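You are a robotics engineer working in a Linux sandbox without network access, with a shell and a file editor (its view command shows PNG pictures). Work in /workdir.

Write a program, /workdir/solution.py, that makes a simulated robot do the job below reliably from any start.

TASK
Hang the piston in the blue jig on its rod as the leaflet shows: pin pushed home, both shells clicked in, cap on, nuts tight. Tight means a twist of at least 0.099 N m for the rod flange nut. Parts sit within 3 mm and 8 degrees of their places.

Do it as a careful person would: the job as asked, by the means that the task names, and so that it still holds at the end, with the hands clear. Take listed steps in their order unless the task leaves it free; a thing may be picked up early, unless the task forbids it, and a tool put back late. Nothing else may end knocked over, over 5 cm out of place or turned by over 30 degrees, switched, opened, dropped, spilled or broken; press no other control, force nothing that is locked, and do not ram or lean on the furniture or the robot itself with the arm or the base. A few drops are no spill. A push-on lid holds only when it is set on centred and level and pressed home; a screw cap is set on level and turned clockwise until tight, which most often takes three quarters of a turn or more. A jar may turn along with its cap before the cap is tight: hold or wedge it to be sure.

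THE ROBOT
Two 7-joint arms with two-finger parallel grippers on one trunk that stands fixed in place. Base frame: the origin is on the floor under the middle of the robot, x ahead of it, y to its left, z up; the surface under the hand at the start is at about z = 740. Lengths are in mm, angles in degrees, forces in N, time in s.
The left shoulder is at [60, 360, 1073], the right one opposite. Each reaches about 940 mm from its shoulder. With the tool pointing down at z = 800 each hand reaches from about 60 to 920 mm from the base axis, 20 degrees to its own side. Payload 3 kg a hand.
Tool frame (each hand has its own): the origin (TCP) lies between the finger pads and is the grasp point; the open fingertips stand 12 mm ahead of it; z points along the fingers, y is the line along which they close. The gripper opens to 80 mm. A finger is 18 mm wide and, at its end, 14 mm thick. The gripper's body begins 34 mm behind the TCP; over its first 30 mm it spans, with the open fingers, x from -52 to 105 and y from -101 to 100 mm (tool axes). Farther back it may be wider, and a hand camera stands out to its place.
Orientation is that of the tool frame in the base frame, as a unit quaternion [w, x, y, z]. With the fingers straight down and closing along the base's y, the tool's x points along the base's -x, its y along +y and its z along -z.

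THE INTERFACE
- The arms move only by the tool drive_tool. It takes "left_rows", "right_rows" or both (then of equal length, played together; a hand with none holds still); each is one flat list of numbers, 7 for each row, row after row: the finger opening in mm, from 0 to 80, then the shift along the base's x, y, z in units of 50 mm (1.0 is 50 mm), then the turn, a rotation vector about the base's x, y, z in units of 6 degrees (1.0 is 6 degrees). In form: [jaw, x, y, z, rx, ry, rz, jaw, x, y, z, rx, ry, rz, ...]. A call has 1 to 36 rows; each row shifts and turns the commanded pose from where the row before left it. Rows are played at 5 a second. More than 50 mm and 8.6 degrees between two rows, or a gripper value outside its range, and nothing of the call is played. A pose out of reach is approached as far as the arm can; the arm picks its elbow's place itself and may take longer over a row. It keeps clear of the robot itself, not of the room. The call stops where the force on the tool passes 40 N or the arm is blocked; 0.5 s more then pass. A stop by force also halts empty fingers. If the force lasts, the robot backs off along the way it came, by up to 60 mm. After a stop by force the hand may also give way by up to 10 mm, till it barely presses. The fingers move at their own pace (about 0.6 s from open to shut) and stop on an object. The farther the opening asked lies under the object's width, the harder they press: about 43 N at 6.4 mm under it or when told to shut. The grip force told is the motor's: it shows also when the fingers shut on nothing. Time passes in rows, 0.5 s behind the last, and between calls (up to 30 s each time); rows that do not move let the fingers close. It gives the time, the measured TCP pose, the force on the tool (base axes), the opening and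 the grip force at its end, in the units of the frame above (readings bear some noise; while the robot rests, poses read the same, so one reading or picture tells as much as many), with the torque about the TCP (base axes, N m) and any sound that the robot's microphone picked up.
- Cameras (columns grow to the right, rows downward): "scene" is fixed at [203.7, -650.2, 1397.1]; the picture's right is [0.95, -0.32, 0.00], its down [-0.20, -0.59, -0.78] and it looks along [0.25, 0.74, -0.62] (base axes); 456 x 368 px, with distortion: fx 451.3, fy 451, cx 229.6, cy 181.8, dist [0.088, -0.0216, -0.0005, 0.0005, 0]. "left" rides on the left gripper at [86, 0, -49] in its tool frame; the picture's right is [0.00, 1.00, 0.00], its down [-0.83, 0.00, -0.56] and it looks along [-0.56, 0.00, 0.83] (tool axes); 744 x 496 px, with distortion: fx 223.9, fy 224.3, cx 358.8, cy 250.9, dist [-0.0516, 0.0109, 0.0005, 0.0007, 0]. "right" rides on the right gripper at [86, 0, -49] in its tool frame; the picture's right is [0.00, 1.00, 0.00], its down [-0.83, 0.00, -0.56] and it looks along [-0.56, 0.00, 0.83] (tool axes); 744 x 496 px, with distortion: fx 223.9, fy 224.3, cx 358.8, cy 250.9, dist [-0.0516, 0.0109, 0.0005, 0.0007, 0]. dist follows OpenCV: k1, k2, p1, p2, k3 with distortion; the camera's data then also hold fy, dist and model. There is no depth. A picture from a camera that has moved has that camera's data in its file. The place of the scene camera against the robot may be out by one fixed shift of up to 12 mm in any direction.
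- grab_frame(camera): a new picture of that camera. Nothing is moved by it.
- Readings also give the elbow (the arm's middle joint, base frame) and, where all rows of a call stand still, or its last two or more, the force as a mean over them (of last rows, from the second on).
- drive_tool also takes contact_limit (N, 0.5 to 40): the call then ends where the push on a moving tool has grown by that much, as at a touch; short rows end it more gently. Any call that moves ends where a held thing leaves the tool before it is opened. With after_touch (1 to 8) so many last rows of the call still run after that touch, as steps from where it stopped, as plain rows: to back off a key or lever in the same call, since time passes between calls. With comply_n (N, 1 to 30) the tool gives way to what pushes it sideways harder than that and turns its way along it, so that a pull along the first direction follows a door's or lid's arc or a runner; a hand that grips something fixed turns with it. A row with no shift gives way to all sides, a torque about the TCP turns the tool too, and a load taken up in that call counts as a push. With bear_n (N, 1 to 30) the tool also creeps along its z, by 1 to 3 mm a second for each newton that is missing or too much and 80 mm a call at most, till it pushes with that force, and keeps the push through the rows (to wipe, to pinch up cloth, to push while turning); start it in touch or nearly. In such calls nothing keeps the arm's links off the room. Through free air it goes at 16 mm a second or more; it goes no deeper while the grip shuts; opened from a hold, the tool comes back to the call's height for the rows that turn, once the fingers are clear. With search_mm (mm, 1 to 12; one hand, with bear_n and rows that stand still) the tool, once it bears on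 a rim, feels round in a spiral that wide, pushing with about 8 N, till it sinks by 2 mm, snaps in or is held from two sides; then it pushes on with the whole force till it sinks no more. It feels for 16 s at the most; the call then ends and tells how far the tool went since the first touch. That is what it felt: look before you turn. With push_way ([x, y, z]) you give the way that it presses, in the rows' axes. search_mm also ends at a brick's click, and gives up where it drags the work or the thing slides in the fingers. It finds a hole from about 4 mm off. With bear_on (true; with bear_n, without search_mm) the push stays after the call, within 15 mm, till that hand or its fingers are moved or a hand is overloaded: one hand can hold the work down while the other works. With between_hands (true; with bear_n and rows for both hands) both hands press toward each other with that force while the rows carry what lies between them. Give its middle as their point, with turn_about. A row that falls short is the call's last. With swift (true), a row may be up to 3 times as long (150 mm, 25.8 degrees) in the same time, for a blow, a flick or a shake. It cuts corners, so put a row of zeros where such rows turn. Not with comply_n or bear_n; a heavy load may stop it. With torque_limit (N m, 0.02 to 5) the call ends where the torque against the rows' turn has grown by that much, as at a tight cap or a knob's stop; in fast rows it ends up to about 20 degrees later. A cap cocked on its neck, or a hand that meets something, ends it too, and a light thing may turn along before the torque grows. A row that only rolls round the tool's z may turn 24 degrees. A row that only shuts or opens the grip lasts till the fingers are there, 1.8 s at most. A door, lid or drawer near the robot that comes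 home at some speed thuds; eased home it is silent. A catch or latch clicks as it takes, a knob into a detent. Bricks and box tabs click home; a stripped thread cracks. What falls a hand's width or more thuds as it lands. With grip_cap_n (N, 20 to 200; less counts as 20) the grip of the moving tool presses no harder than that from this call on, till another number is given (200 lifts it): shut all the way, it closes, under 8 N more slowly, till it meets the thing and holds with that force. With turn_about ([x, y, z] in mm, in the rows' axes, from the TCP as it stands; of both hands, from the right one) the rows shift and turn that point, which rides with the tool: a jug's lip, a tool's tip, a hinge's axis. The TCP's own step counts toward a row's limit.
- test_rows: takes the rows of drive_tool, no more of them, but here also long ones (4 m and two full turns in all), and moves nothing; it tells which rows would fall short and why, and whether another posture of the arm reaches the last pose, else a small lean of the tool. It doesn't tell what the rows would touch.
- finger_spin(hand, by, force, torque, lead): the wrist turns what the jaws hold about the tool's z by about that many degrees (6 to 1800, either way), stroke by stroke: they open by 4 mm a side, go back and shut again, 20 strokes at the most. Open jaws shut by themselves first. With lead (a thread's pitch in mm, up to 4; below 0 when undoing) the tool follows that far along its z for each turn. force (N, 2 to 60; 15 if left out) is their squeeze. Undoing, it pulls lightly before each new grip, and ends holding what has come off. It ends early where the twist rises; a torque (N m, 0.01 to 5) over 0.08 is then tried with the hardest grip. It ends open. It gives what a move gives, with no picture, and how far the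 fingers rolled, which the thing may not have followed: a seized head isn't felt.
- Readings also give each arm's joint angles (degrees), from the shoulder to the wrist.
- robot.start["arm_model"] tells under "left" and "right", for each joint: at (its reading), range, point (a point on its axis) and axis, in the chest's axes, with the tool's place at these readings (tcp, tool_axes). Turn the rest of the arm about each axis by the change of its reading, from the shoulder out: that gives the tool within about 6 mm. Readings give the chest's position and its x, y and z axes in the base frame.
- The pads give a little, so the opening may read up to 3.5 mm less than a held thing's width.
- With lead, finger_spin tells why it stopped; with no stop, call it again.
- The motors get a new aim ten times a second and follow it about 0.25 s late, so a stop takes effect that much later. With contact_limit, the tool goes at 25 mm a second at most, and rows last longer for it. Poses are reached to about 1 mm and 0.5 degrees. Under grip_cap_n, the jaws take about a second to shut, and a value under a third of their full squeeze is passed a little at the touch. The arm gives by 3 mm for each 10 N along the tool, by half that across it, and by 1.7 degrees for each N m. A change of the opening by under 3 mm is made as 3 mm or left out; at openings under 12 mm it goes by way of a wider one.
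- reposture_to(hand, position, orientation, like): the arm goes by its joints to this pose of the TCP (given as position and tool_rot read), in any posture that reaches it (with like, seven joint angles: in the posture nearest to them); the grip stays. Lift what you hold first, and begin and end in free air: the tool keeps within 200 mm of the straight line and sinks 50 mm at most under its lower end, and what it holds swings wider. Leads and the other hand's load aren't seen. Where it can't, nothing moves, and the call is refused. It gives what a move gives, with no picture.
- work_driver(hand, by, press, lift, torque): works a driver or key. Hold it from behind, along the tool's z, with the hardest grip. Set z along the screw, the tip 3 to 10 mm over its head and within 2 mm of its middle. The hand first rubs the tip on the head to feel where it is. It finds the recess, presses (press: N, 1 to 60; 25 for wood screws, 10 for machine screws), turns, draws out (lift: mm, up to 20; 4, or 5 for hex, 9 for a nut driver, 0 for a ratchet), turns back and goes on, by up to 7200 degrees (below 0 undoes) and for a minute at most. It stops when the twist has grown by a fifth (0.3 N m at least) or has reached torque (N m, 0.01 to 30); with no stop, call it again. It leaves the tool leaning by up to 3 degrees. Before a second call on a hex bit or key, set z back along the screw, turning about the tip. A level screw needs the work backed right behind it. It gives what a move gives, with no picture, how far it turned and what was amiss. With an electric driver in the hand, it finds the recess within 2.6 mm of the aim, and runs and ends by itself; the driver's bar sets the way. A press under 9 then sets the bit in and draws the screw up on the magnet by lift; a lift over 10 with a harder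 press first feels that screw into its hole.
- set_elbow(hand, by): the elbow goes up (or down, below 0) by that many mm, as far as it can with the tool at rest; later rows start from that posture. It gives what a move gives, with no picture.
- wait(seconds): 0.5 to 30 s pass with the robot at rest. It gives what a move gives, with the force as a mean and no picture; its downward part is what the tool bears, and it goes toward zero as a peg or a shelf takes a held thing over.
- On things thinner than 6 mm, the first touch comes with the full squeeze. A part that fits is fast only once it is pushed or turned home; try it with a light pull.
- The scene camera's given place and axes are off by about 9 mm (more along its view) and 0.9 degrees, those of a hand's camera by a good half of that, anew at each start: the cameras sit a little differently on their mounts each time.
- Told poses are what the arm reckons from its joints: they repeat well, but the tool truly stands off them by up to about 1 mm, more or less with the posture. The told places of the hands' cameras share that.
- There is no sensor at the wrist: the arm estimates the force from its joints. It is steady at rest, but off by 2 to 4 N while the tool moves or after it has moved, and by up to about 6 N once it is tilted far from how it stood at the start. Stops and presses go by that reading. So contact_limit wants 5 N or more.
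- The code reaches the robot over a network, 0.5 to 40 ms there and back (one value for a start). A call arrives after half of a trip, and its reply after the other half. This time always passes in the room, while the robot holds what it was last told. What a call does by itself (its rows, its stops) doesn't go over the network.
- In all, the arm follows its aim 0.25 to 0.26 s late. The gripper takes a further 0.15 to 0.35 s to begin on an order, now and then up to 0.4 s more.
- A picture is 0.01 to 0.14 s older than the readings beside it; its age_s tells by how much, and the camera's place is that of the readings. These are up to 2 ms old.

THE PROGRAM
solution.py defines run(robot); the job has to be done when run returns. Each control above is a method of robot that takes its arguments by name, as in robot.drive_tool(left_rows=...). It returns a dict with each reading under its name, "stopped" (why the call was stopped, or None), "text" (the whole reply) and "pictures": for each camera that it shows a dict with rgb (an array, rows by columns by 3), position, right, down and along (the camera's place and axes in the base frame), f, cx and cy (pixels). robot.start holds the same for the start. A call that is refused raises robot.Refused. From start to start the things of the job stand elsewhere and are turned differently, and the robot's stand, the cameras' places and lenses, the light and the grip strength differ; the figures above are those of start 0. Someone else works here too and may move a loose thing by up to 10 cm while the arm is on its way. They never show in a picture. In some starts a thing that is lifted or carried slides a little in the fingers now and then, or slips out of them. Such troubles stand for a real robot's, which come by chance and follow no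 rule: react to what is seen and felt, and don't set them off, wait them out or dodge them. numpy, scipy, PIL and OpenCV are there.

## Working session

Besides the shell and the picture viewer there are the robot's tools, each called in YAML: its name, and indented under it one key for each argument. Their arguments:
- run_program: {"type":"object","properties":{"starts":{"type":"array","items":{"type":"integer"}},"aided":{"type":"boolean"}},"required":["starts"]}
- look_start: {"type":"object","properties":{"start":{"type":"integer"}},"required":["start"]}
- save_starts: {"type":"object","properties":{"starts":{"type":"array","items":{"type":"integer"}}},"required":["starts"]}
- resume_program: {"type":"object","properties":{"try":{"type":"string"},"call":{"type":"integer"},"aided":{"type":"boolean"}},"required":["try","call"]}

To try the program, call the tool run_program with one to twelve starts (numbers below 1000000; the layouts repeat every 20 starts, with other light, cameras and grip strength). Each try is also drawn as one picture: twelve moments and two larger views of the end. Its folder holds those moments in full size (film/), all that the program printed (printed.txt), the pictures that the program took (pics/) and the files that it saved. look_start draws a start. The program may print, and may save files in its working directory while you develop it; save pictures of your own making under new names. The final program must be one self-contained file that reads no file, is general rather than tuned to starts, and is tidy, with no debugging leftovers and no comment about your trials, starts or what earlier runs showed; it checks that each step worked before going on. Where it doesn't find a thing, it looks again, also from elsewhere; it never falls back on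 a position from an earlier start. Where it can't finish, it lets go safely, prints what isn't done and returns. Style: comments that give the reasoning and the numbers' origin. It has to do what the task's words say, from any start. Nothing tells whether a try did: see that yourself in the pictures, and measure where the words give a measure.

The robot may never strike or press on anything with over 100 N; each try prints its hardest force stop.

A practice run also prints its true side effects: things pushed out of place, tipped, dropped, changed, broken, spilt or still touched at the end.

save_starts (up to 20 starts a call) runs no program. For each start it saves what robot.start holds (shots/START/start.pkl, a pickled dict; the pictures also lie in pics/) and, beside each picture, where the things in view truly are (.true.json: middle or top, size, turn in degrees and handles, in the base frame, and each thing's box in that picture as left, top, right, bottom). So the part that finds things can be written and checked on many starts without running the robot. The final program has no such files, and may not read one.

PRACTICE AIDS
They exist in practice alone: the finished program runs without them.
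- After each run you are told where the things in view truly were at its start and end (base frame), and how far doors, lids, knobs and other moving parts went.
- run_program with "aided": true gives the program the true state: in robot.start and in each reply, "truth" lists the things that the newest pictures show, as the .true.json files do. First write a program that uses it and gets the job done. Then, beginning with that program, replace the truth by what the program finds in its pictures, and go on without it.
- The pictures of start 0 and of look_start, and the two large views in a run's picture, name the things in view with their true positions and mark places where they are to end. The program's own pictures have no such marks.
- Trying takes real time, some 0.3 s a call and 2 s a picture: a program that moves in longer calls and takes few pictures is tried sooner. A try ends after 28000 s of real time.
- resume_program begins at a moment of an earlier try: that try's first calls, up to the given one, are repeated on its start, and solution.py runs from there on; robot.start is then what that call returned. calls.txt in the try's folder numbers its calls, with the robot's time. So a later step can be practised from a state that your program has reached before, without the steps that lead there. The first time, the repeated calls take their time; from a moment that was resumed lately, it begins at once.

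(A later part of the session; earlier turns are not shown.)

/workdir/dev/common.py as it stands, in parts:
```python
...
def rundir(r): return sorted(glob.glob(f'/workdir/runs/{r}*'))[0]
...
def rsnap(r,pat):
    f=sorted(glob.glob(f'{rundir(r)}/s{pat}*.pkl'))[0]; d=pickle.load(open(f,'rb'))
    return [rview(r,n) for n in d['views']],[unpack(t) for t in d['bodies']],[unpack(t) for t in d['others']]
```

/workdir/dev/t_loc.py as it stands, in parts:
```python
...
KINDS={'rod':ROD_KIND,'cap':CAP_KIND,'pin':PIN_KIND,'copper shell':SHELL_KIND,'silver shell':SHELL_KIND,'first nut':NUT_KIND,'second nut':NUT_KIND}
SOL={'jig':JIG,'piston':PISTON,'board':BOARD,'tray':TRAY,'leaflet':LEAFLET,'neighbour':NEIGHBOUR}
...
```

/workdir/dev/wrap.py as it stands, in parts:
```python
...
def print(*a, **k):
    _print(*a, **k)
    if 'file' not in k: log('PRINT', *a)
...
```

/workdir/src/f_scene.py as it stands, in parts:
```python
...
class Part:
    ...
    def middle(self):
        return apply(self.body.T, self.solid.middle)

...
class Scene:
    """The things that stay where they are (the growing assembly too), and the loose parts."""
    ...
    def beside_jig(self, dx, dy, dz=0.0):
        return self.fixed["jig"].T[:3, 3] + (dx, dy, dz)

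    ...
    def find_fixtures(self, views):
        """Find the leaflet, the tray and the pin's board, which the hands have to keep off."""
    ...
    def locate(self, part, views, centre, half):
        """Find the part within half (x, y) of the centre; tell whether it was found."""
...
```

run_program:
  starts: [49,50,51,52,53,54,55,56,57,58,59,63]
  aided: true

```text
start 49: the simulator could not run this start; take another

start 50: the program ran to its end; ended at 1147 s after 504 calls; force stops 1, the hardest at 40 N; side effects: none; picture: runs/037_start50/film.png
truly, at the start (base frame, mm): short connecting rod middle [726.0, 175.0, 751.0], turned -159.0 degrees; short wrist pin middle [656.0, -70.0, 757.0], turned -79.0 degrees; rod cap middle [521.0, 277.0, 754.0], turned 1.0 degrees; copper bearing shell middle [551.0, 8.0, 749.0], turned 130.0 degrees; silver bearing shell middle [779.0, -77.0, 749.0], turned 17.0 degrees; rod flange nut middle [566.0, 179.0, 746.0], turned 134.0 degrees; rod flange nut middle [673.0, -263.0, 746.0], turned -161.0 degrees; shell board middle [663.0, -110.0, 751.0], turned -169.0 degrees; new piston middle [700.0, 50.0, 779.0], turned -180.0 degrees; scrap tray middle [730.0, -380.0, 755.0], turned -90.0 degrees; wear plate middle [550.0, -495.0, 743.0], turned -90.0 degrees
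truly, at the end (base frame, mm): short connecting rod middle [700.0, 50.0, 851.0], turned 0.0 degrees; short wrist pin middle [699.0, 50.0, 783.0], turned -90.0 degrees; rod cap middle [700.0, 50.0, 909.0], turned -180.0 degrees; copper bearing shell middle [700.0, 50.0, 884.0], turned -180.0 degrees; silver bearing shell middle [700.0, 50.0, 906.0], turned 0.0 degrees; rod flange nut middle [700.0, 20.0, 929.0], turned -159.0 degrees; rod flange nut middle [700.0, 80.0, 929.0], turned 23.0 degrees; hex key middle [550.0, -785.0, 788.0], turned -90.0 degrees; pump cover middle [550.0, -645.0, 755.0], turned -90.0 degrees; key block middle [550.0, -785.0, 760.0], turned -90.0 degrees; wear plate middle [550.0, -495.0, 743.0], turned -90.0 degrees; cover screw middle [662.0, -710.0, 766.0], turned -90.0 degrees; cover screw middle [662.0, -780.0, 766.0], turned -90.0 degrees
Setback: the silver shell slipped out of the fingers
Setback: the silver shell slipped out of the fingers
Setback: the cap slipped out of the fingers
Setback: the cap slipped out of the fingers
Done: pin home, both shells clicked in, cap on, both nuts tight.
calls 504 views 85 time 1147 cpu 227

start 51: the program ran to its end; ended at 1451 s after 667 calls; force stops 0; side effects: none; picture: runs/037_start51/film.png
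truly, at the start (base frame, mm): short connecting rod middle [517.0, 167.0, 751.0], turned -164.0 degrees; short wrist pin middle [602.0, -152.0, 757.0], turned -95.0 degrees; rod cap middle [541.0, -53.0, 754.0], turned -170.0 degrees; copper bearing shell middle [818.0, -7.0, 749.0], turned -165.0 degrees; silver bearing shell middle [696.0, -149.0, 749.0], turned -61.0 degrees; rod flange nut middle [470.0, -279.0, 746.0], turned -104.0 degrees; rod flange nut middle [494.0, 54.0, 746.0], turned 77.0 degrees; shell board middle [598.0, -192.0, 751.0], turned 175.0 degrees; new piston middle [650.0, 0.0, 779.0], turned -180.0 degrees; scrap tray middle [680.0, -430.0, 755.0], turned -90.0 degrees; leaflet middle [970.0, 19.0, 873.0], turned -91.0 degrees; wear plate middle [500.0, -545.0, 743.0], turned -90.0 degrees
truly, at the end (base frame, mm): short connecting rod middle [650.0, 0.0, 851.0], turned 1.0 degrees; short wrist pin middle [650.0, 0.0, 783.0], turned -90.0 degrees; rod cap middle [650.0, 0.0, 909.0], turned 0.0 degrees; copper bearing shell middle [650.0, 0.0, 884.0], turned 0.0 degrees; silver bearing shell middle [650.0, 0.0, 906.0], turned 0.0 degrees; rod flange nut middle [649.0, 30.0, 929.0], turned 81.0 degrees; rod flange nut middle [650.0, -30.0, 929.0], turned 22.0 degrees; pump cover middle [500.0, -695.0, 755.0], turned -90.0 degrees; hex key middle [500.0, -835.0, 788.0], turned -90.0 degrees; wear plate middle [500.0, -545.0, 743.0], turned -90.0 degrees; key block middle [500.0, -835.0, 760.0], turned -90.0 degrees; cover screw middle [612.0, -760.0, 766.0], turned -90.0 degrees; cover screw middle [612.0, -830.0, 766.0], turned -90.0 degrees; new gear middle [665.0, -767.0, 783.0], turned -90.0 degrees; gear block middle [640.0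, -795.0, 755.0], turned -90.0 degrees
Setback: the silver shell slipped out of the fingers
Setback: the fingers missed the silver shell
Setback: the cap slipped out of the fingers
Done: pin home, both shells clicked in, cap on, both nuts tight.
calls 667 views 113 time 1451 cpu 314

start 52: the simulator could not run this start; take another

start 53: the program ran to its end; ended at 1097 s after 478 calls; force stops 0; side effects: none; picture: runs/037_start53/film.png
truly, at the start (base frame, mm): short connecting rod middle [501.0, 130.0, 751.0], turned 180.0 degrees; short wrist pin middle [567.0, -119.0, 757.0], turned -83.0 degrees; rod cap middle [666.0, 239.0, 754.0], turned 19.0 degrees; copper bearing shell middle [667.0, -201.0, 749.0], turned -72.0 degrees; silver bearing shell middle [665.0, -270.0, 749.0], turned 148.0 degrees; rod flange nut middle [691.0, -89.0, 746.0], turned -165.0 degrees; rod flange nut middle [446.0, -26.0, 746.0], turned -39.0 degrees; shell board middle [572.0, -159.0, 751.0], turned -173.0 degrees; new piston middle [600.0, 0.0, 779.0], turned -180.0 degrees; scrap tray middle [630.0, -430.0, 755.0], turned -90.0 degrees; leaflet middle [871.0, -28.0, 873.0], turned -79.0 degrees; wear plate middle [450.0, -545.0, 743.0], turned -90.0 degrees
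truly, at the end (base frame, mm): short connecting rod middle [600.0, 0.0, 851.0], turned 1.0 degrees; short wrist pin middle [600.0, 0.0, 783.0], turned -91.0 degrees; rod cap middle [600.0, 0.0, 909.0], turned -179.0 degrees; copper bearing shell middle [600.0, 0.0, 884.0], turned 1.0 degrees; silver bearing shell middle [600.0, 0.0, 906.0], turned -180.0 degrees; rod flange nut middle [600.0, -30.0, 929.0], turned 141.0 degrees; rod flange nut middle [599.0, 30.0, 929.0], turned -36.0 degrees; pump cover middle [450.0, -695.0, 755.0], turned -90.0 degrees; hex key middle [450.0, -835.0, 788.0], turned -90.0 degrees; wear plate middle [450.0, -545.0, 743.0], turned -90.0 degrees; key block middle [450.0, -835.0, 760.0], turned -90.0 degrees; cover screw middle [562.0, -830.0, 766.0], turned -90.0 degrees; gear block middle [590.0, -795.0, 755.0], turned -90.0 degrees; new gear middle [615.0, -823.0, 783.0], turned -90.0 degrees
Done: pin home, both shells clicked in, cap on, both nuts tight.
calls 478 views 76 time 1097 cpu 231

start 54: the program did not end by itself; ended at 44 s after 39 calls; force stops 0; side effects: none; picture: runs/037_start54/film.png
truly, at the start (base frame, mm): short connecting rod middle [501.0, 200.0, 751.0], turned -154.0 degrees; short wrist pin middle [433.0, -150.0, 757.0], turned -81.0 degrees; rod cap middle [585.0, 95.0, 754.0], turned 100.0 degrees; copper bearing shell middle [352.0, -26.0, 749.0], turned 176.0 degrees; silver bearing shell middle [595.0, -18.0, 749.0], turned -6.0 degrees; rod flange nut middle [568.0, -124.0, 746.0], turned -69.0 degrees; rod flange nut middle [500.0, -73.0, 746.0], turned -171.0 degrees; scrap tray middle [530.0, -430.0, 755.0], turned -90.0 degrees; shell board middle [440.0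, -189.0, 751.0], turned -171.0 degrees; leaflet middle [763.0, 74.0, 873.0], turned -92.0 degrees; new piston middle [500.0, 0.0, 779.0], turned -180.0 degrees; leaflet middle [799.0, -620.0, 873.0], turned -90.0 degrees
truly, at the end (base frame, mm): short connecting rod middle [501.0, 200.0, 751.0], turned -154.0 degrees; short wrist pin middle [433.0, -150.0, 757.0], turned -81.0 degrees; rod cap middle [585.0, 95.0, 754.0], turned 100.0 degrees; copper bearing shell middle [352.0, -26.0, 749.0], turned 176.0 degrees; silver bearing shell middle [595.0, -18.0, 749.0], turned -6.0 degrees; rod flange nut middle [568.0, -124.0, 746.0], turned -69.0 degrees; rod flange nut middle [500.0, -73.0, 746.0], turned -171.0 degrees; new piston middle [500.0, 0.0, 779.0], turned -180.0 degrees; shell board middle [440.0, -189.0, 751.0], turned -171.0 degrees; leaflet middle [763.0, 74.0, 873.0], turned -92.0 degrees; scrap tray middle [530.0, -430.0, 755.0], turned -90.0 degrees

start 55: the program ran to its end; ended at 1034 s after 445 calls; force stops 0; side effects: none; picture: runs/037_start55/film.png
truly, at the start (base frame, mm): short connecting rod middle [748.0, 244.0, 751.0], turned 163.0 degrees; short wrist pin middle [769.0, -90.0, 757.0], turned -84.0 degrees; rod cap middle [532.0, 226.0, 754.0], turned -26.0 degrees; copper bearing shell middle [615.0, -110.0, 749.0], turned 105.0 degrees; silver bearing shell middle [511.0, -67.0, 749.0], turned -18.0 degrees; rod flange nut middle [639.0, 132.0, 746.0], turned 151.0 degrees; rod flange nut middle [620.0, -252.0, 746.0], turned 60.0 degrees; new piston middle [700.0, 50.0, 779.0], turned -180.0 degrees; shell board middle [774.0, -130.0, 751.0], turned -174.0 degrees; scrap tray middle [730.0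, -380.0, 755.0], turned -90.0 degrees; wear plate middle [550.0, -495.0, 743.0], turned -90.0 degrees
truly, at the end (base frame, mm): short connecting rod middle [700.0, 50.0, 851.0], turned -1.0 degrees; short wrist pin middle [700.0, 50.0, 783.0], turned -93.0 degrees; rod cap middle [699.0, 50.0, 909.0], turned -1.0 degrees; copper bearing shell middle [700.0, 50.0, 884.0], turned -1.0 degrees; silver bearing shell middle [699.0, 50.0, 906.0], turned -1.0 degrees; rod flange nut middle [699.0, 20.0, 929.0], turned 141.0 degrees; rod flange nut middle [700.0, 80.0, 929.0], turned 140.0 degrees; hex key middle [550.0, -785.0, 788.0], turned -90.0 degrees; pump cover middle [550.0, -645.0, 755.0], turned -90.0 degrees; key block middle [550.0, -785.0, 760.0], turned -90.0 degrees; wear plate middle [550.0, -495.0, 743.0], turned -90.0 degrees; cover screw middle [662.0, -710.0, 766.0], turned -90.0 degrees; cover screw middle [662.0, -780.0, 766.0], turned -90.0 degrees
Done: pin home, both shells clicked in, cap on, both nuts tight.
calls 445 views 71 time 1034 cpu 225

start 56: the simulator could not run this start; take another

start 57: the program ran to its end; ended at 645 s after 367 calls; force stops 0; side effects: none; picture: runs/037_start57/film.png
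truly, at the start (base frame, mm): short connecting rod middle [538.0, 194.0, 751.0], turned -176.0 degrees; short wrist pin middle [745.0, -99.0, 757.0], turned -122.0 degrees; rod cap middle [744.0, 191.0, 754.0], turned 156.0 degrees; copper bearing shell middle [769.0, 3.0, 749.0], turned -23.0 degrees; silver bearing shell middle [592.0, -75.0, 749.0], turned -18.0 degrees; rod flange nut middle [470.0, 39.0, 746.0], turned 28.0 degrees; rod flange nut middle [616.0, 125.0, 746.0], turned 76.0 degrees; shell board middle [724.0, -133.0, 751.0], turned 148.0 degrees; new piston middle [650.0, 50.0, 779.0], turned -180.0 degrees; scrap tray middle [680.0, -380.0, 755.0], turned -90.0 degrees
truly, at the end (base frame, mm): short connecting rod middle [651.0, 51.0, 851.0], turned 0.0 degrees; short wrist pin middle [651.0, 50.0, 783.0], turned -90.0 degrees; rod cap middle [621.0, 260.0, 779.0], turned -40.0 degrees; copper bearing shell middle [651.0, 51.0, 884.0], turned 0.0 degrees; silver bearing shell middle [622.0, 263.0, 779.0], turned 140.0 degrees; rod flange nut middle [470.0, 39.0, 746.0], turned 28.0 degrees; rod flange nut middle [616.0, 125.0, 746.0], turned 76.0 degrees; new piston middle [650.0, 50.0, 779.0], turned 180.0 degrees; hex key middle [500.0, -785.0, 788.0], turned -90.0 degrees; pump cover middle [500.0, -645.0, 755.0], turned -90.0 degrees; key block middle [500.0, -785.0, 760.0], turned -90.0 degrees; leaflet middle [912.0, 52.0, 873.0], turned -90.0 degrees; wear plate middle [500.0, -495.0, 743.0], turned -90.0 degrees; cover screw middle [612.0, -710.0, 766.0], turned -90.0 degrees; gear block middle [640.0, -745.0, 755.0], turned -90.0 degrees; new gear middle [665.0, -717.0, 783.0], turned -90.0 degrees
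Setback: the fingers missed the cap
Setback: there is no clear way for the left arm
Setback: there is no clear way for the left arm
Setback: there is no clear way for the left arm
Setback: there is no clear way for the left arm
Setback: there is no clear way for the left arm
Setback: there is no clear way for the left arm
Setback: there is no clear way for the left arm
Setback: there is no clear way for the left arm
Setback: there is no clear way for the left arm
Setback: there is no clear way for the left arm
Setback: there is no clear way for the left arm
Not done: put the cap on; tighten the first nut; turn the piston square again; tighten the second nut; turn the piston square again
calls 367 views 59 time 645 cpu 217

start 58: the program ran to its end; ended at 1018 s after 438 calls; force stops 0; side effects: none; picture: runs/037_start58/film.png
truly, at the start (base frame, mm): short connecting rod middle [583.0, 198.0, 751.0], turned -167.0 degrees; short wrist pin middle [703.0, -117.0, 757.0], turned -92.0 degrees; rod cap middle [748.0, 237.0, 754.0], turned 24.0 degrees; copper bearing shell middle [530.0, 58.0, 749.0], turned 98.0 degrees; silver bearing shell middle [760.0, 127.0, 749.0], turned 101.0 degrees; rod flange nut middle [546.0, 3.0, 746.0], turned 82.0 degrees; rod flange nut middle [532.0, -42.0, 746.0], turned 2.0 degrees; new piston middle [650.0, 50.0, 779.0], turned -180.0 degrees; shell board middle [701.0, -157.0, 751.0], turned 178.0 degrees
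truly, at the end (base frame, mm): short connecting rod middle [650.0, 50.0, 851.0], turned 1.0 degrees; short wrist pin middle [650.0, 50.0, 783.0], turned -87.0 degrees; rod cap middle [650.0, 49.0, 909.0], turned -179.0 degrees; copper bearing shell middle [650.0, 50.0, 884.0], turned 1.0 degrees; silver bearing shell middle [650.0, 49.0, 906.0], turned 1.0 degrees; rod flange nut middle [650.0, 80.0, 929.0], turned 22.0 degrees; rod flange nut middle [650.0, 20.0, 929.0], turned -97.0 degrees; hex key middle [500.0, -785.0, 788.0], turned -90.0 degrees; pump cover middle [500.0, -645.0, 755.0], turned -90.0 degrees; key block middle [500.0, -785.0, 760.0], turned -90.0 degrees; wear plate middle [500.0, -495.0, 743.0], turned -90.0 degrees; cover screw middle [612.0, -710.0, 766.0], turned -90.0 degrees; cover screw middle [612.0, -780.0, 766.0], turned -90.0 degrees; gear block middle [640.0, -745.0, 755.0], turned -90.0 degrees; new gear middle [665.0, -717.0, 783.0], turned -90.0 degrees; new gear middle [665.0, -773.0, 783.0], turned -90.0 degrees
Done: pin home, both shells clicked in, cap on, both nuts tight.
calls 438 views 72 time 1018 cpu 230

start 59: the program ran to its end; ended at 1077 s after 468 calls; force stops 0; side effects: none; picture: runs/037_start59/film.png
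truly, at the start (base frame, mm): short connecting rod middle [529.0, 67.0, 751.0], turned -178.0 degrees; short wrist pin middle [709.0, -165.0, 757.0], turned -114.0 degrees; rod cap middle [705.0, 146.0, 754.0], turned -143.0 degrees; copper bearing shell middle [656.0, -373.0, 749.0], turned -134.0 degrees; silver bearing shell middle [473.0, -191.0, 749.0], turned -154.0 degrees; rod flange nut middle [621.0, 196.0, 746.0], turned 51.0 degrees; rod flange nut middle [578.0, -58.0, 746.0], turned 122.0 degrees; new piston middle [650.0, -50.0, 779.0], turned -180.0 degrees; shell board middle [693.0, -201.0, 751.0], turned 156.0 degrees
truly, at the end (base frame, mm): short connecting rod middle [650.0, -50.0, 851.0], turned 1.0 degrees; short wrist pin middle [649.0, -50.0, 783.0], turned 92.0 degrees; rod cap middle [650.0, -50.0, 909.0], turned 1.0 degrees; copper bearing shell middle [650.0, -50.0, 884.0], turned 2.0 degrees; silver bearing shell middle [650.0, -50.0, 906.0], turned -179.0 degrees; rod flange nut middle [650.0, -80.0, 929.0], turned 144.0 degrees; rod flange nut middle [649.0, -20.0, 929.0], turned 143.0 degrees; pump cover middle [500.0, -745.0, 755.0], turned -90.0 degrees; wear plate middle [500.0, -595.0, 743.0], turned -90.0 degrees; hex key middle [500.0, -885.0, 788.0], turned -90.0 degrees; key block middle [500.0, -885.0, 760.0], turned -90.0 degrees; cover screw middle [612.0, -810.0, 766.0], turned -90.0 degrees; cover screw middle [612.0, -880.0, 766.0], turned -90.0 degrees; new gear middle [665.0, -817.0, 783.0], turned -90.0 degrees
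Done: pin home, both shells clicked in, cap on, both nuts tight.
calls 468 views 77 time 1077 cpu 249

start 63: the program did not end by itself; ended at 43 s after 38 calls; force stops 0; side effects: none; picture: runs/037_start63/film.png
truly, at the start (base frame, mm): short connecting rod middle [484.0, 82.0, 751.0], turned 173.0 degrees; short wrist pin middle [487.0, -193.0, 757.0], turned -89.0 degrees; rod cap middle [691.0, 184.0, 754.0], turned 141.0 degrees; copper bearing shell middle [380.0, -230.0, 749.0], turned 49.0 degrees; silver bearing shell middle [449.0, -66.0, 749.0], turned 43.0 degrees; rod flange nut middle [566.0, -146.0, 746.0], turned 52.0 degrees; rod flange nut middle [620.0, -97.0, 746.0], turned -13.0 degrees; shell board middle [488.0, -233.0, 751.0], turned -179.0 degrees; new piston middle [550.0, -50.0, 779.0], turned -180.0 degrees; leaflet middle [807.0, -99.0, 873.0], turned -97.0 degrees; scrap tray middle [580.0, -480.0, 755.0], turned -90.0 degrees
truly, at the end (base frame, mm): short connecting rod middle [484.0, 82.0, 751.0], turned 173.0 degrees; short wrist pin middle [487.0, -193.0, 757.0], turned -89.0 degrees; rod cap middle [691.0, 184.0, 754.0], turned 141.0 degrees; copper bearing shell middle [380.0, -230.0, 749.0], turned 49.0 degrees; silver bearing shell middle [449.0, -66.0, 749.0], turned 43.0 degrees; rod flange nut middle [566.0, -146.0, 746.0], turned 52.0 degrees; rod flange nut middle [620.0, -97.0, 746.0], turned -13.0 degrees; new piston middle [550.0, -50.0, 779.0], turned -180.0 degrees; leaflet middle [807.0, -99.0, 873.0], turned -97.0 degrees; shell board middle [488.0, -233.0, 751.0], turned -179.0 degrees; scrap tray middle [580.0, -480.0, 755.0], turned -90.0 degrees
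```

```bash
cd /workdir; free -m; for s in 54 63; do ls runs/037_start$s | head -30 | tr '\n' ' '; tail -n 4 runs/037_start$s/log.txt | cut -c1-250; cat runs/037_start$s/printed.txt | tail -5; tail -n 2 runs/037_start$s/calls.txt | cut -c1-200; done; ls -d runs/037*; cat /sys/fs/cgroup/memory.max /sys/fs/cgroup/memory.events 2>/dev/null; dmesg 2>/dev/null | tail -5; df -h /workdir | tail -1; sed -n '/^class Search/,/^def mount_from/p' src/d_vision.py
```

```text
               total        used        free      shared  buff/cache   available
Mem:            3984         376        3532          13         313        3608
Swap:              0           0           0
calls.txt film film.png log.txt pics printed.txt solution.py v001.jpg v001.pkl v002.jpg v002.pkl v003.jpg v003.pkl v004.jpg v004.pkl v005.jpg v005.pkl v006.jpg v006.pkl v007.jpg v007.pkl v008.jpg v008.pkl v009.jpg v009.pkl v010.jpg v010.pkl v011.jpg v011.pkl v012.jpg   view 12
  #38 t44 r repos [552.3, -128.7, 971.1] w 80.0 F [0.2, 1.7, -1.4] J [16, 7, 9, 126, -1, 48, -4]    
  view 13
 calibrate True jig [500.1, 0.3, 740.0] piston [500.2, 0.2, 782.8] 0.69 0.52 mounts [array([-2.8,  3.2,  5. , -0.5, -0.2,  0.3]), array([ 1.3, -2.6, -4.6, -0.2, -0. , -0.4])] 
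38 43.5 s reposture_to
39 43.5 s grab_frame
calls.txt film film.png log.txt pics printed.txt solution.py v001.jpg v001.pkl v002.jpg v002.pkl v003.jpg v003.pkl v004.jpg v004.pkl v005.jpg v005.pkl v006.jpg v006.pkl v007.jpg v007.pkl v008.jpg v008.pkl v009.jpg v009.pkl v010.jpg v010.pkl v011.jpg v011.pkl v012.jpg   view 12
  #37 t43 r repos [603.2, -179.9, 970.9] w 79.9 F [-0.5, 0.4, -0.8] J [12, 11, 6, 120, -2, 49, -10]    
  view 13
 calibrate True jig [550.3, -50.0, 740.0] piston [550.3, -50.1, 782.8] 0.72 0.53 mounts [array([ 5.9, -0.1,  9.2, -0.1,  0.4, -0.4]), array([-3.1,  0.2, -0. ,  0. ,  0.3, -0. ])] 
37 43.2 s reposture_to
38 43.2 s grab_frame
runs/037_start49
runs/037_start50
runs/037_start51
runs/037_start52
runs/037_start53
runs/037_start54
runs/037_start55
runs/037_start56
runs/037_start57
runs/037_start58
runs/037_start59
runs/037_start63
/dev/vda        252G  5.7G   76G   8% /
class Search:
    """Looks for one solid in a patch of the room (centre, half sizes in x and y).

    The pictures' edges are carried into grids at several heights over the bench, or over the
    floors that lie on it. An edge that truly lies at a grid's height falls on the same cells
    from all sides, so the solid is found by sliding its edge points over these grids.
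    """

    # Edge directions are rounded to these: level ones every 15 degrees, and sloping ones.
    DIRECTIONS = np.vstack([np.c_[arc(1, 0, 165, 12), np.zeros(12)], hemisphere(36)[8:]])

    def __init__(self, solid, views, masks, centre, half, cell, floors=()):
        self.solid, self.views, self.cell, self.layers, self.tensors = solid, views, cell, {}, {}
        self.shape = (2 * np.array(half) / cell).astype(int) + 1
        # The solid's middle lies in the patch; its edges may stand out of it by this many cells.
        self.margin = int(norm(solid.a - solid.middle).max() / cell) + 2
        size = self.shape + 2 * self.margin
        self.grid = np.stack([*(np.indices(size) - self.margin) * cell, np.zeros(size)], -1)
        self.grid += np.asarray(centre, float) - (*half, 0)
        cells = self.grid.reshape(-1, 3)
        for body, prism in ((b, p) for b in floors for p in b.solid.prisms if p.floor):
            cells[prism.contains(apply(inv(body.T), cells)[:, :2]), 2] = centre[2] + prism.hi
        self.images = []
        for view, clear in zip(views, masks):
            # Edges are widened to half a cell, or they would fall between the cells.
            blur = 0.45 * cell * view.focal[0] / norm(view.camera[:3, 3] - centre)
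            edges = cv2.GaussianBlur(view.edges * clear[..., None], (0, 0), blur)
            self.images.append(np.dstack([edges, clear]))

    def tensor(self, level):
        """Q for each cell, such that d Q d says how well an edge along d is seen there."""
        if level not in self.tensors:
            total, count = 0, 0
            for view, image in zip(self.views, self.images):
                X = apply(inv(view.camera) @ shift(0, 0, level * self.cell), self.grid)
                X = X.astype(np.float32)
                c, s, clear = np.moveaxis(view.sample(view.pixels(X), image), -1, 0)
                x, y = (X[..., k] / np.maximum(X[..., 2], 1) for k in (0, 1))
                # Near pictures count more: they show finer detail.
                weight = (X[..., 2] > 20) / (1 + (X * X).sum(-1) / 350 ** 2)
                c, s = (k * weight / np.sqrt(1 + x * x + y * y) for k in (c, s))
                xz, yz, zz = c * x + s * y, s * x - c * y, c * (y * y - x * x) - 2 * s * x * y
                R = view.camera[:3, :3].astype(np.float32)
                total += np.stack([-c, -s, xz, -s, c, yz, xz, yz, zz], -1) @ np.kron(R, R).T
                count += weight * clear
            # A place that hardly any picture shows gets little evidence.
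            self.tensors[level] = total / (count + 0.1 * len(self.views))[..., None]
        return self.tensors[level]

    def layer(self, level, k):
        if (level, k) not in self.layers:
            d = self.DIRECTIONS[k]
            self.layers[level, k] = self.tensor(level) @ np.outer(d, d).ravel().astype(np.float32)
        return self.layers[level, k]

    def places(self, rest, yaws, count=3, lifts=(0,), points=70):
        """The best (strength, pose) with the solid lying as in `rest`, or `lifts` cells higher."""
        rest = shift(*-apply(rest, self.solid.middle)[:2], 0) @ rest
        # The template holds what is seen from above and from four sides, 30 degrees off.
        eyes = apply(inv(rest), np.vstack([[0, 0, 400], np.c_[circle(200, n=4), [350] * 4]]))
        step = 10 * len(self.solid.outline(eyes[1], 2.0)[0]) / points
        P, along = map(np.vstack, zip(*[self.solid.outline(eye, step, (k + 0.5) / 5)
                                        for k, eye in enumerate(eyes)]))
        best, which = np.full(self.shape, -99, np.float32), np.zeros(self.shape, int)
        poses, (w, h) = [], self.shape
        for yaw in yaws:
            T = rz(yaw) @ rest
            cells = np.round(apply(T, P) / self.cell).astype(int) + (self.margin, self.margin, 0)
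            kinds = np.abs(along @ T[:3, :3].T @ self.DIRECTIONS.T).argmax(1)
            for lift in lifts:
                score = np.zeros(self.shape, np.float32)
                for (i, j, level), k in zip(cells.tolist(), kinds.tolist()):
                    score += self.layer(level + lift, k)[i:i + w, j:j + h]
                np.putmask(which, score > best, len(poses))
                np.maximum(best, score, out=best)
                poses.append(shift(0, 0, lift * self.cell) @ T)
        peaks = np.argwhere(best == ndimage.maximum_filter(best, 7))
        peaks = peaks[np.argsort(-best[tuple(peaks.T)])[:count]]
        patch = self.grid[self.margin:, self.margin:]
        return [(float(best[i, j]) / len(P), pose(patch[i, j]) @ poses[which[i, j]])
                for i, j in peaks]


def mount_from_pads(view):
```

```bash
cd /workdir && J=1 W=210 python3 dev/l.py 037_start57 "=== fit_cap" "no clear way" | head -50;  grep -n "passed its limit\|40 N\|over 40" runs/037_start50/log.txt | cut -c1-400
```

```text
=== fit_cap
 APPROACH cap to_go [21.2 11.2 11.2 21.7]
  locate cap half (25,25): [744.5,190.9,754] up [0,0,-1] sc0.56 err [-0.5,-0.9,0] tilt 0 yaw 156.0
 PICK cap left grip 0 open 74 cost 31.4 [748.6,229.7,761] tilt 0 yaw -144
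  #330 l drive<8> [748.8,229.8,762.1] w 73.7 J [3,52,9,87,-10,42,-128]
  #331 l drive [748.9,229.6,762.1] w 0.0 J [3,52,9,87,-10,42,-128]
PRINT Setback: the fingers missed the cap
=== fit_cap
 APPROACH cap to_go [21.2 11.2 11.2 21.7]
  locate cap half (25,25): [727.9,185.4,754] up [0,0,-1] sc0.56 err [0.1,-0.4,0] tilt 0 yaw 178.0
  locate cap half (25,25): [728.1,185.3,754] up [0,0,-1] sc0.63 err [-0.1,-0.3,0] tilt 0 yaw 178.0
 PICK cap left grip 0 open 36 cost 22.1 [729.2,215.2,761] tilt 0 yaw -92
  #351 l drive<8> [729.4,215.1,761.8] w 36.0 J [5,50,9,92,-10,39,-74]
  #352 l drive [729.6,215,761.9] w 22.1 J [5,50,9,92,-10,39,-74]
 PUT DOWN cap
  drop cost 12.9 at [629.4,271.4,778.5] tool tilt 90 yaw -130 up [0,1,0]
  slid? 0.65 [-0.5,0,0.2] -0.0
  refit cap held sc0.66 moved [-0.3,0,0.1] [0,-0.1,0] at [620.1,259.9,824.1] err [-0.1,1.1,-0.1] tilt 90 yaw -40.0
  #362 l drive<8> [625.1,266.8,813] w 22.1 J [-15,75,11,59,44,120,39]
  #363 l drive<8> [625.9,266.9,808.1] w 22.1 J [-15,76,11,58,44,120,40] T8
 APPROACH cap to_go [21.2 11.2 11.2 21.7]
  HOP FAILED to [569.2,251.7,818.5] tilt 90 yaw 145
  HOP FAILED to [420,200,1080] tilt 0 yaw -0
  HOP FAILED to [569.2,251.7,818.5] tilt 90 yaw 145
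  HOP FAILED to [569.2,111.7,818.5] tilt 90 yaw 145
PRINT Setback: there is no clear way for the left arm
459:  #362 t608 l drive [683.4, 263.2, 760.3] w 21.9 F [-0.1, 1.2, 0.7] J [10, 44, 1, 100, -14, 44, -41]  stopped in row 1 (left hand): the force on the tool passed its limit at 40 N (the readings are from after the stop); the commanded pose is now the measured one  
```

```bash
cd /workdir && for s in 49 52 56; do ls runs/037_start$s | wc -l;  tail -n 2 runs/037_start$s/log.txt | cut -c1-150; done; ls -la --time-style=full-iso runs/037_start*/v001.jpg runs/037_start*/log.txt | awk '{print $7,$9}' | cut -c1-8,19- ; cat > dev/t_mem.py <<'E'
__name__='x'; exec(open('/workdir/dev/t_loc.py').read())
import resource,tracemalloc
def rss(): return resource.getrusage(resource.RUSAGE_SELF).ru_maxrss//1024
print('imports',rss())
r=sys.argv[1]; f=sorted(glob.glob(rundir(r)+'/s*_loc_rod.pkl'))[0]
vs,bs,os_=rsnap(r,f.split('/')[-1][1:-4]); print('views',len(vs),rss())
parts=[Part(n,KINDS[n],{'copper shell':True,'silver shell':False}.get(n)) for n in ('rod','cap','pin','copper shell','silver shell','first nut','second nut')]
sc=Scene(parts); sc.floor=740.
for b in os_:
    if b.name in ('jig','piston','neighbour'): b.solid=SOL[b.name]; sc.fixed[b.name]=b
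tracemalloc.start()
t=time.process_time(); sc.find_fixtures(vs); print('fixtures',rss(),tracemalloc.get_traced_memory()[1]>>20,'%.0fs'%(time.process_time()-t))
for p in parts:
    tracemalloc.reset_peak(); t=time.process_time(); sc.locate(p,vs,sc.beside_jig(-20,-50),(260,360)); print(p.name,p.body and (p.middle.round(1),round(p.body.score,2)),rss(),tracemalloc.get_traced_memory()[1]>>20,'%.0fs'%(time.process_time()-t))
E
python3 dev/t_mem.py 036_start43
```

```text
31
 fixtures [('leaflet', '[803.7, 40.1, 740.0]', 0.58), ('tray', '[630.2, -428.7, 740.0]', 0.65), ('board', '[614.9, -161.1, 740.0]', 0.56)] (cpu 26s)
 locate rod half (260, 360): [597.1, 123.6, 751.0] up [-1.0, -0.0, 0.0] score 0.62  TRUE-est [0.9, -0.6, -0.0] tilt 90 yaw 166.0 (cpu 8s)
31
 fixtures [('leaflet', '[729.8, -33.1, 740.0]', 0.62), ('tray', '[629.9, -529.9, 740.0]', 0.67), ('board', '[531.7, -306.9, 740.0]', 0.62)] (cpu 27s)
 locate rod half (260, 360): [464.8, 38.3, 751.0] up [-1.0, -0.0, 0.0] score 0.66  TRUE-est [0.2, 0.7, 0.0] tilt 90 yaw -172.0 (cpu 8s)
31
 fixtures [('leaflet', '[682.3, -117.1, 740.0]', 0.56), ('tray', '[529.6, -526.7, 740.0]', 0.59), ('board', '[516.0, -264.6, 740.0]', 0.55)] (cpu 26s)
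 locate rod half (260, 360): [408.0, 91.6, 751.0] up [-1.0, 0.0, 0.0] score 0.64  TRUE-est [0.0, 0.4, 0.0] tilt 90 yaw -170.0 (cpu 7s)
10:35:17 runs/037_start49/log.txt
10:30:30 runs/037_start49/v001.jpg
11:12:00 runs/037_start50/log.txt
10:30:01 runs/037_start50/v001.jpg
11:18:58 runs/037_start51/log.txt
10:30:29 runs/037_start51/v001.jpg
10:35:32 runs/037_start52/log.txt
10:30:31 runs/037_start52/v001.jpg
11:11:06 runs/037_start53/log.txt
10:30:16 runs/037_start53/v001.jpg
10:30:42 runs/037_start54/log.txt
10:30:01 runs/037_start54/v001.jpg
11:10:43 runs/037_start55/log.txt
10:30:01 runs/037_start55/v001.jpg
10:35:18 runs/037_start56/log.txt
10:30:31 runs/037_start56/v001.jpg
10:59:59 runs/037_start57/log.txt
10:30:14 runs/037_start57/v001.jpg
11:10:20 runs/037_start58/log.txt
10:30:17 runs/037_start58/v001.jpg
11:11:31 runs/037_start59/log.txt
10:30:17 runs/037_start59/v001.jpg
10:30:42 runs/037_start63/log.txt
10:30:00 runs/037_start63/v001.jpg
imports 83
views 10 196
fixtures 435 254 39s
rod (array([483.3,  80.3, 751. ]), 0.58) 435 127 13s
cap (array([689.2, 181.4, 754. ]), 0.51) 557 373 16s
pin (array([ 487.4, -193.6,  757. ]), 0.41) 621 432 16s
copper shell (array([ 380.6, -231.6,  749. ]), 0.69) 647 464 15s
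silver shell (array([448.2, -67.4, 749. ]), 0.55) 647 464 16s
first nut (array([ 565.5, -147.1,  746. ]), 0.39) 647 293 28s
second nut (array([618.3, -96.8, 746. ]), 0.34) 647 294 30s
```

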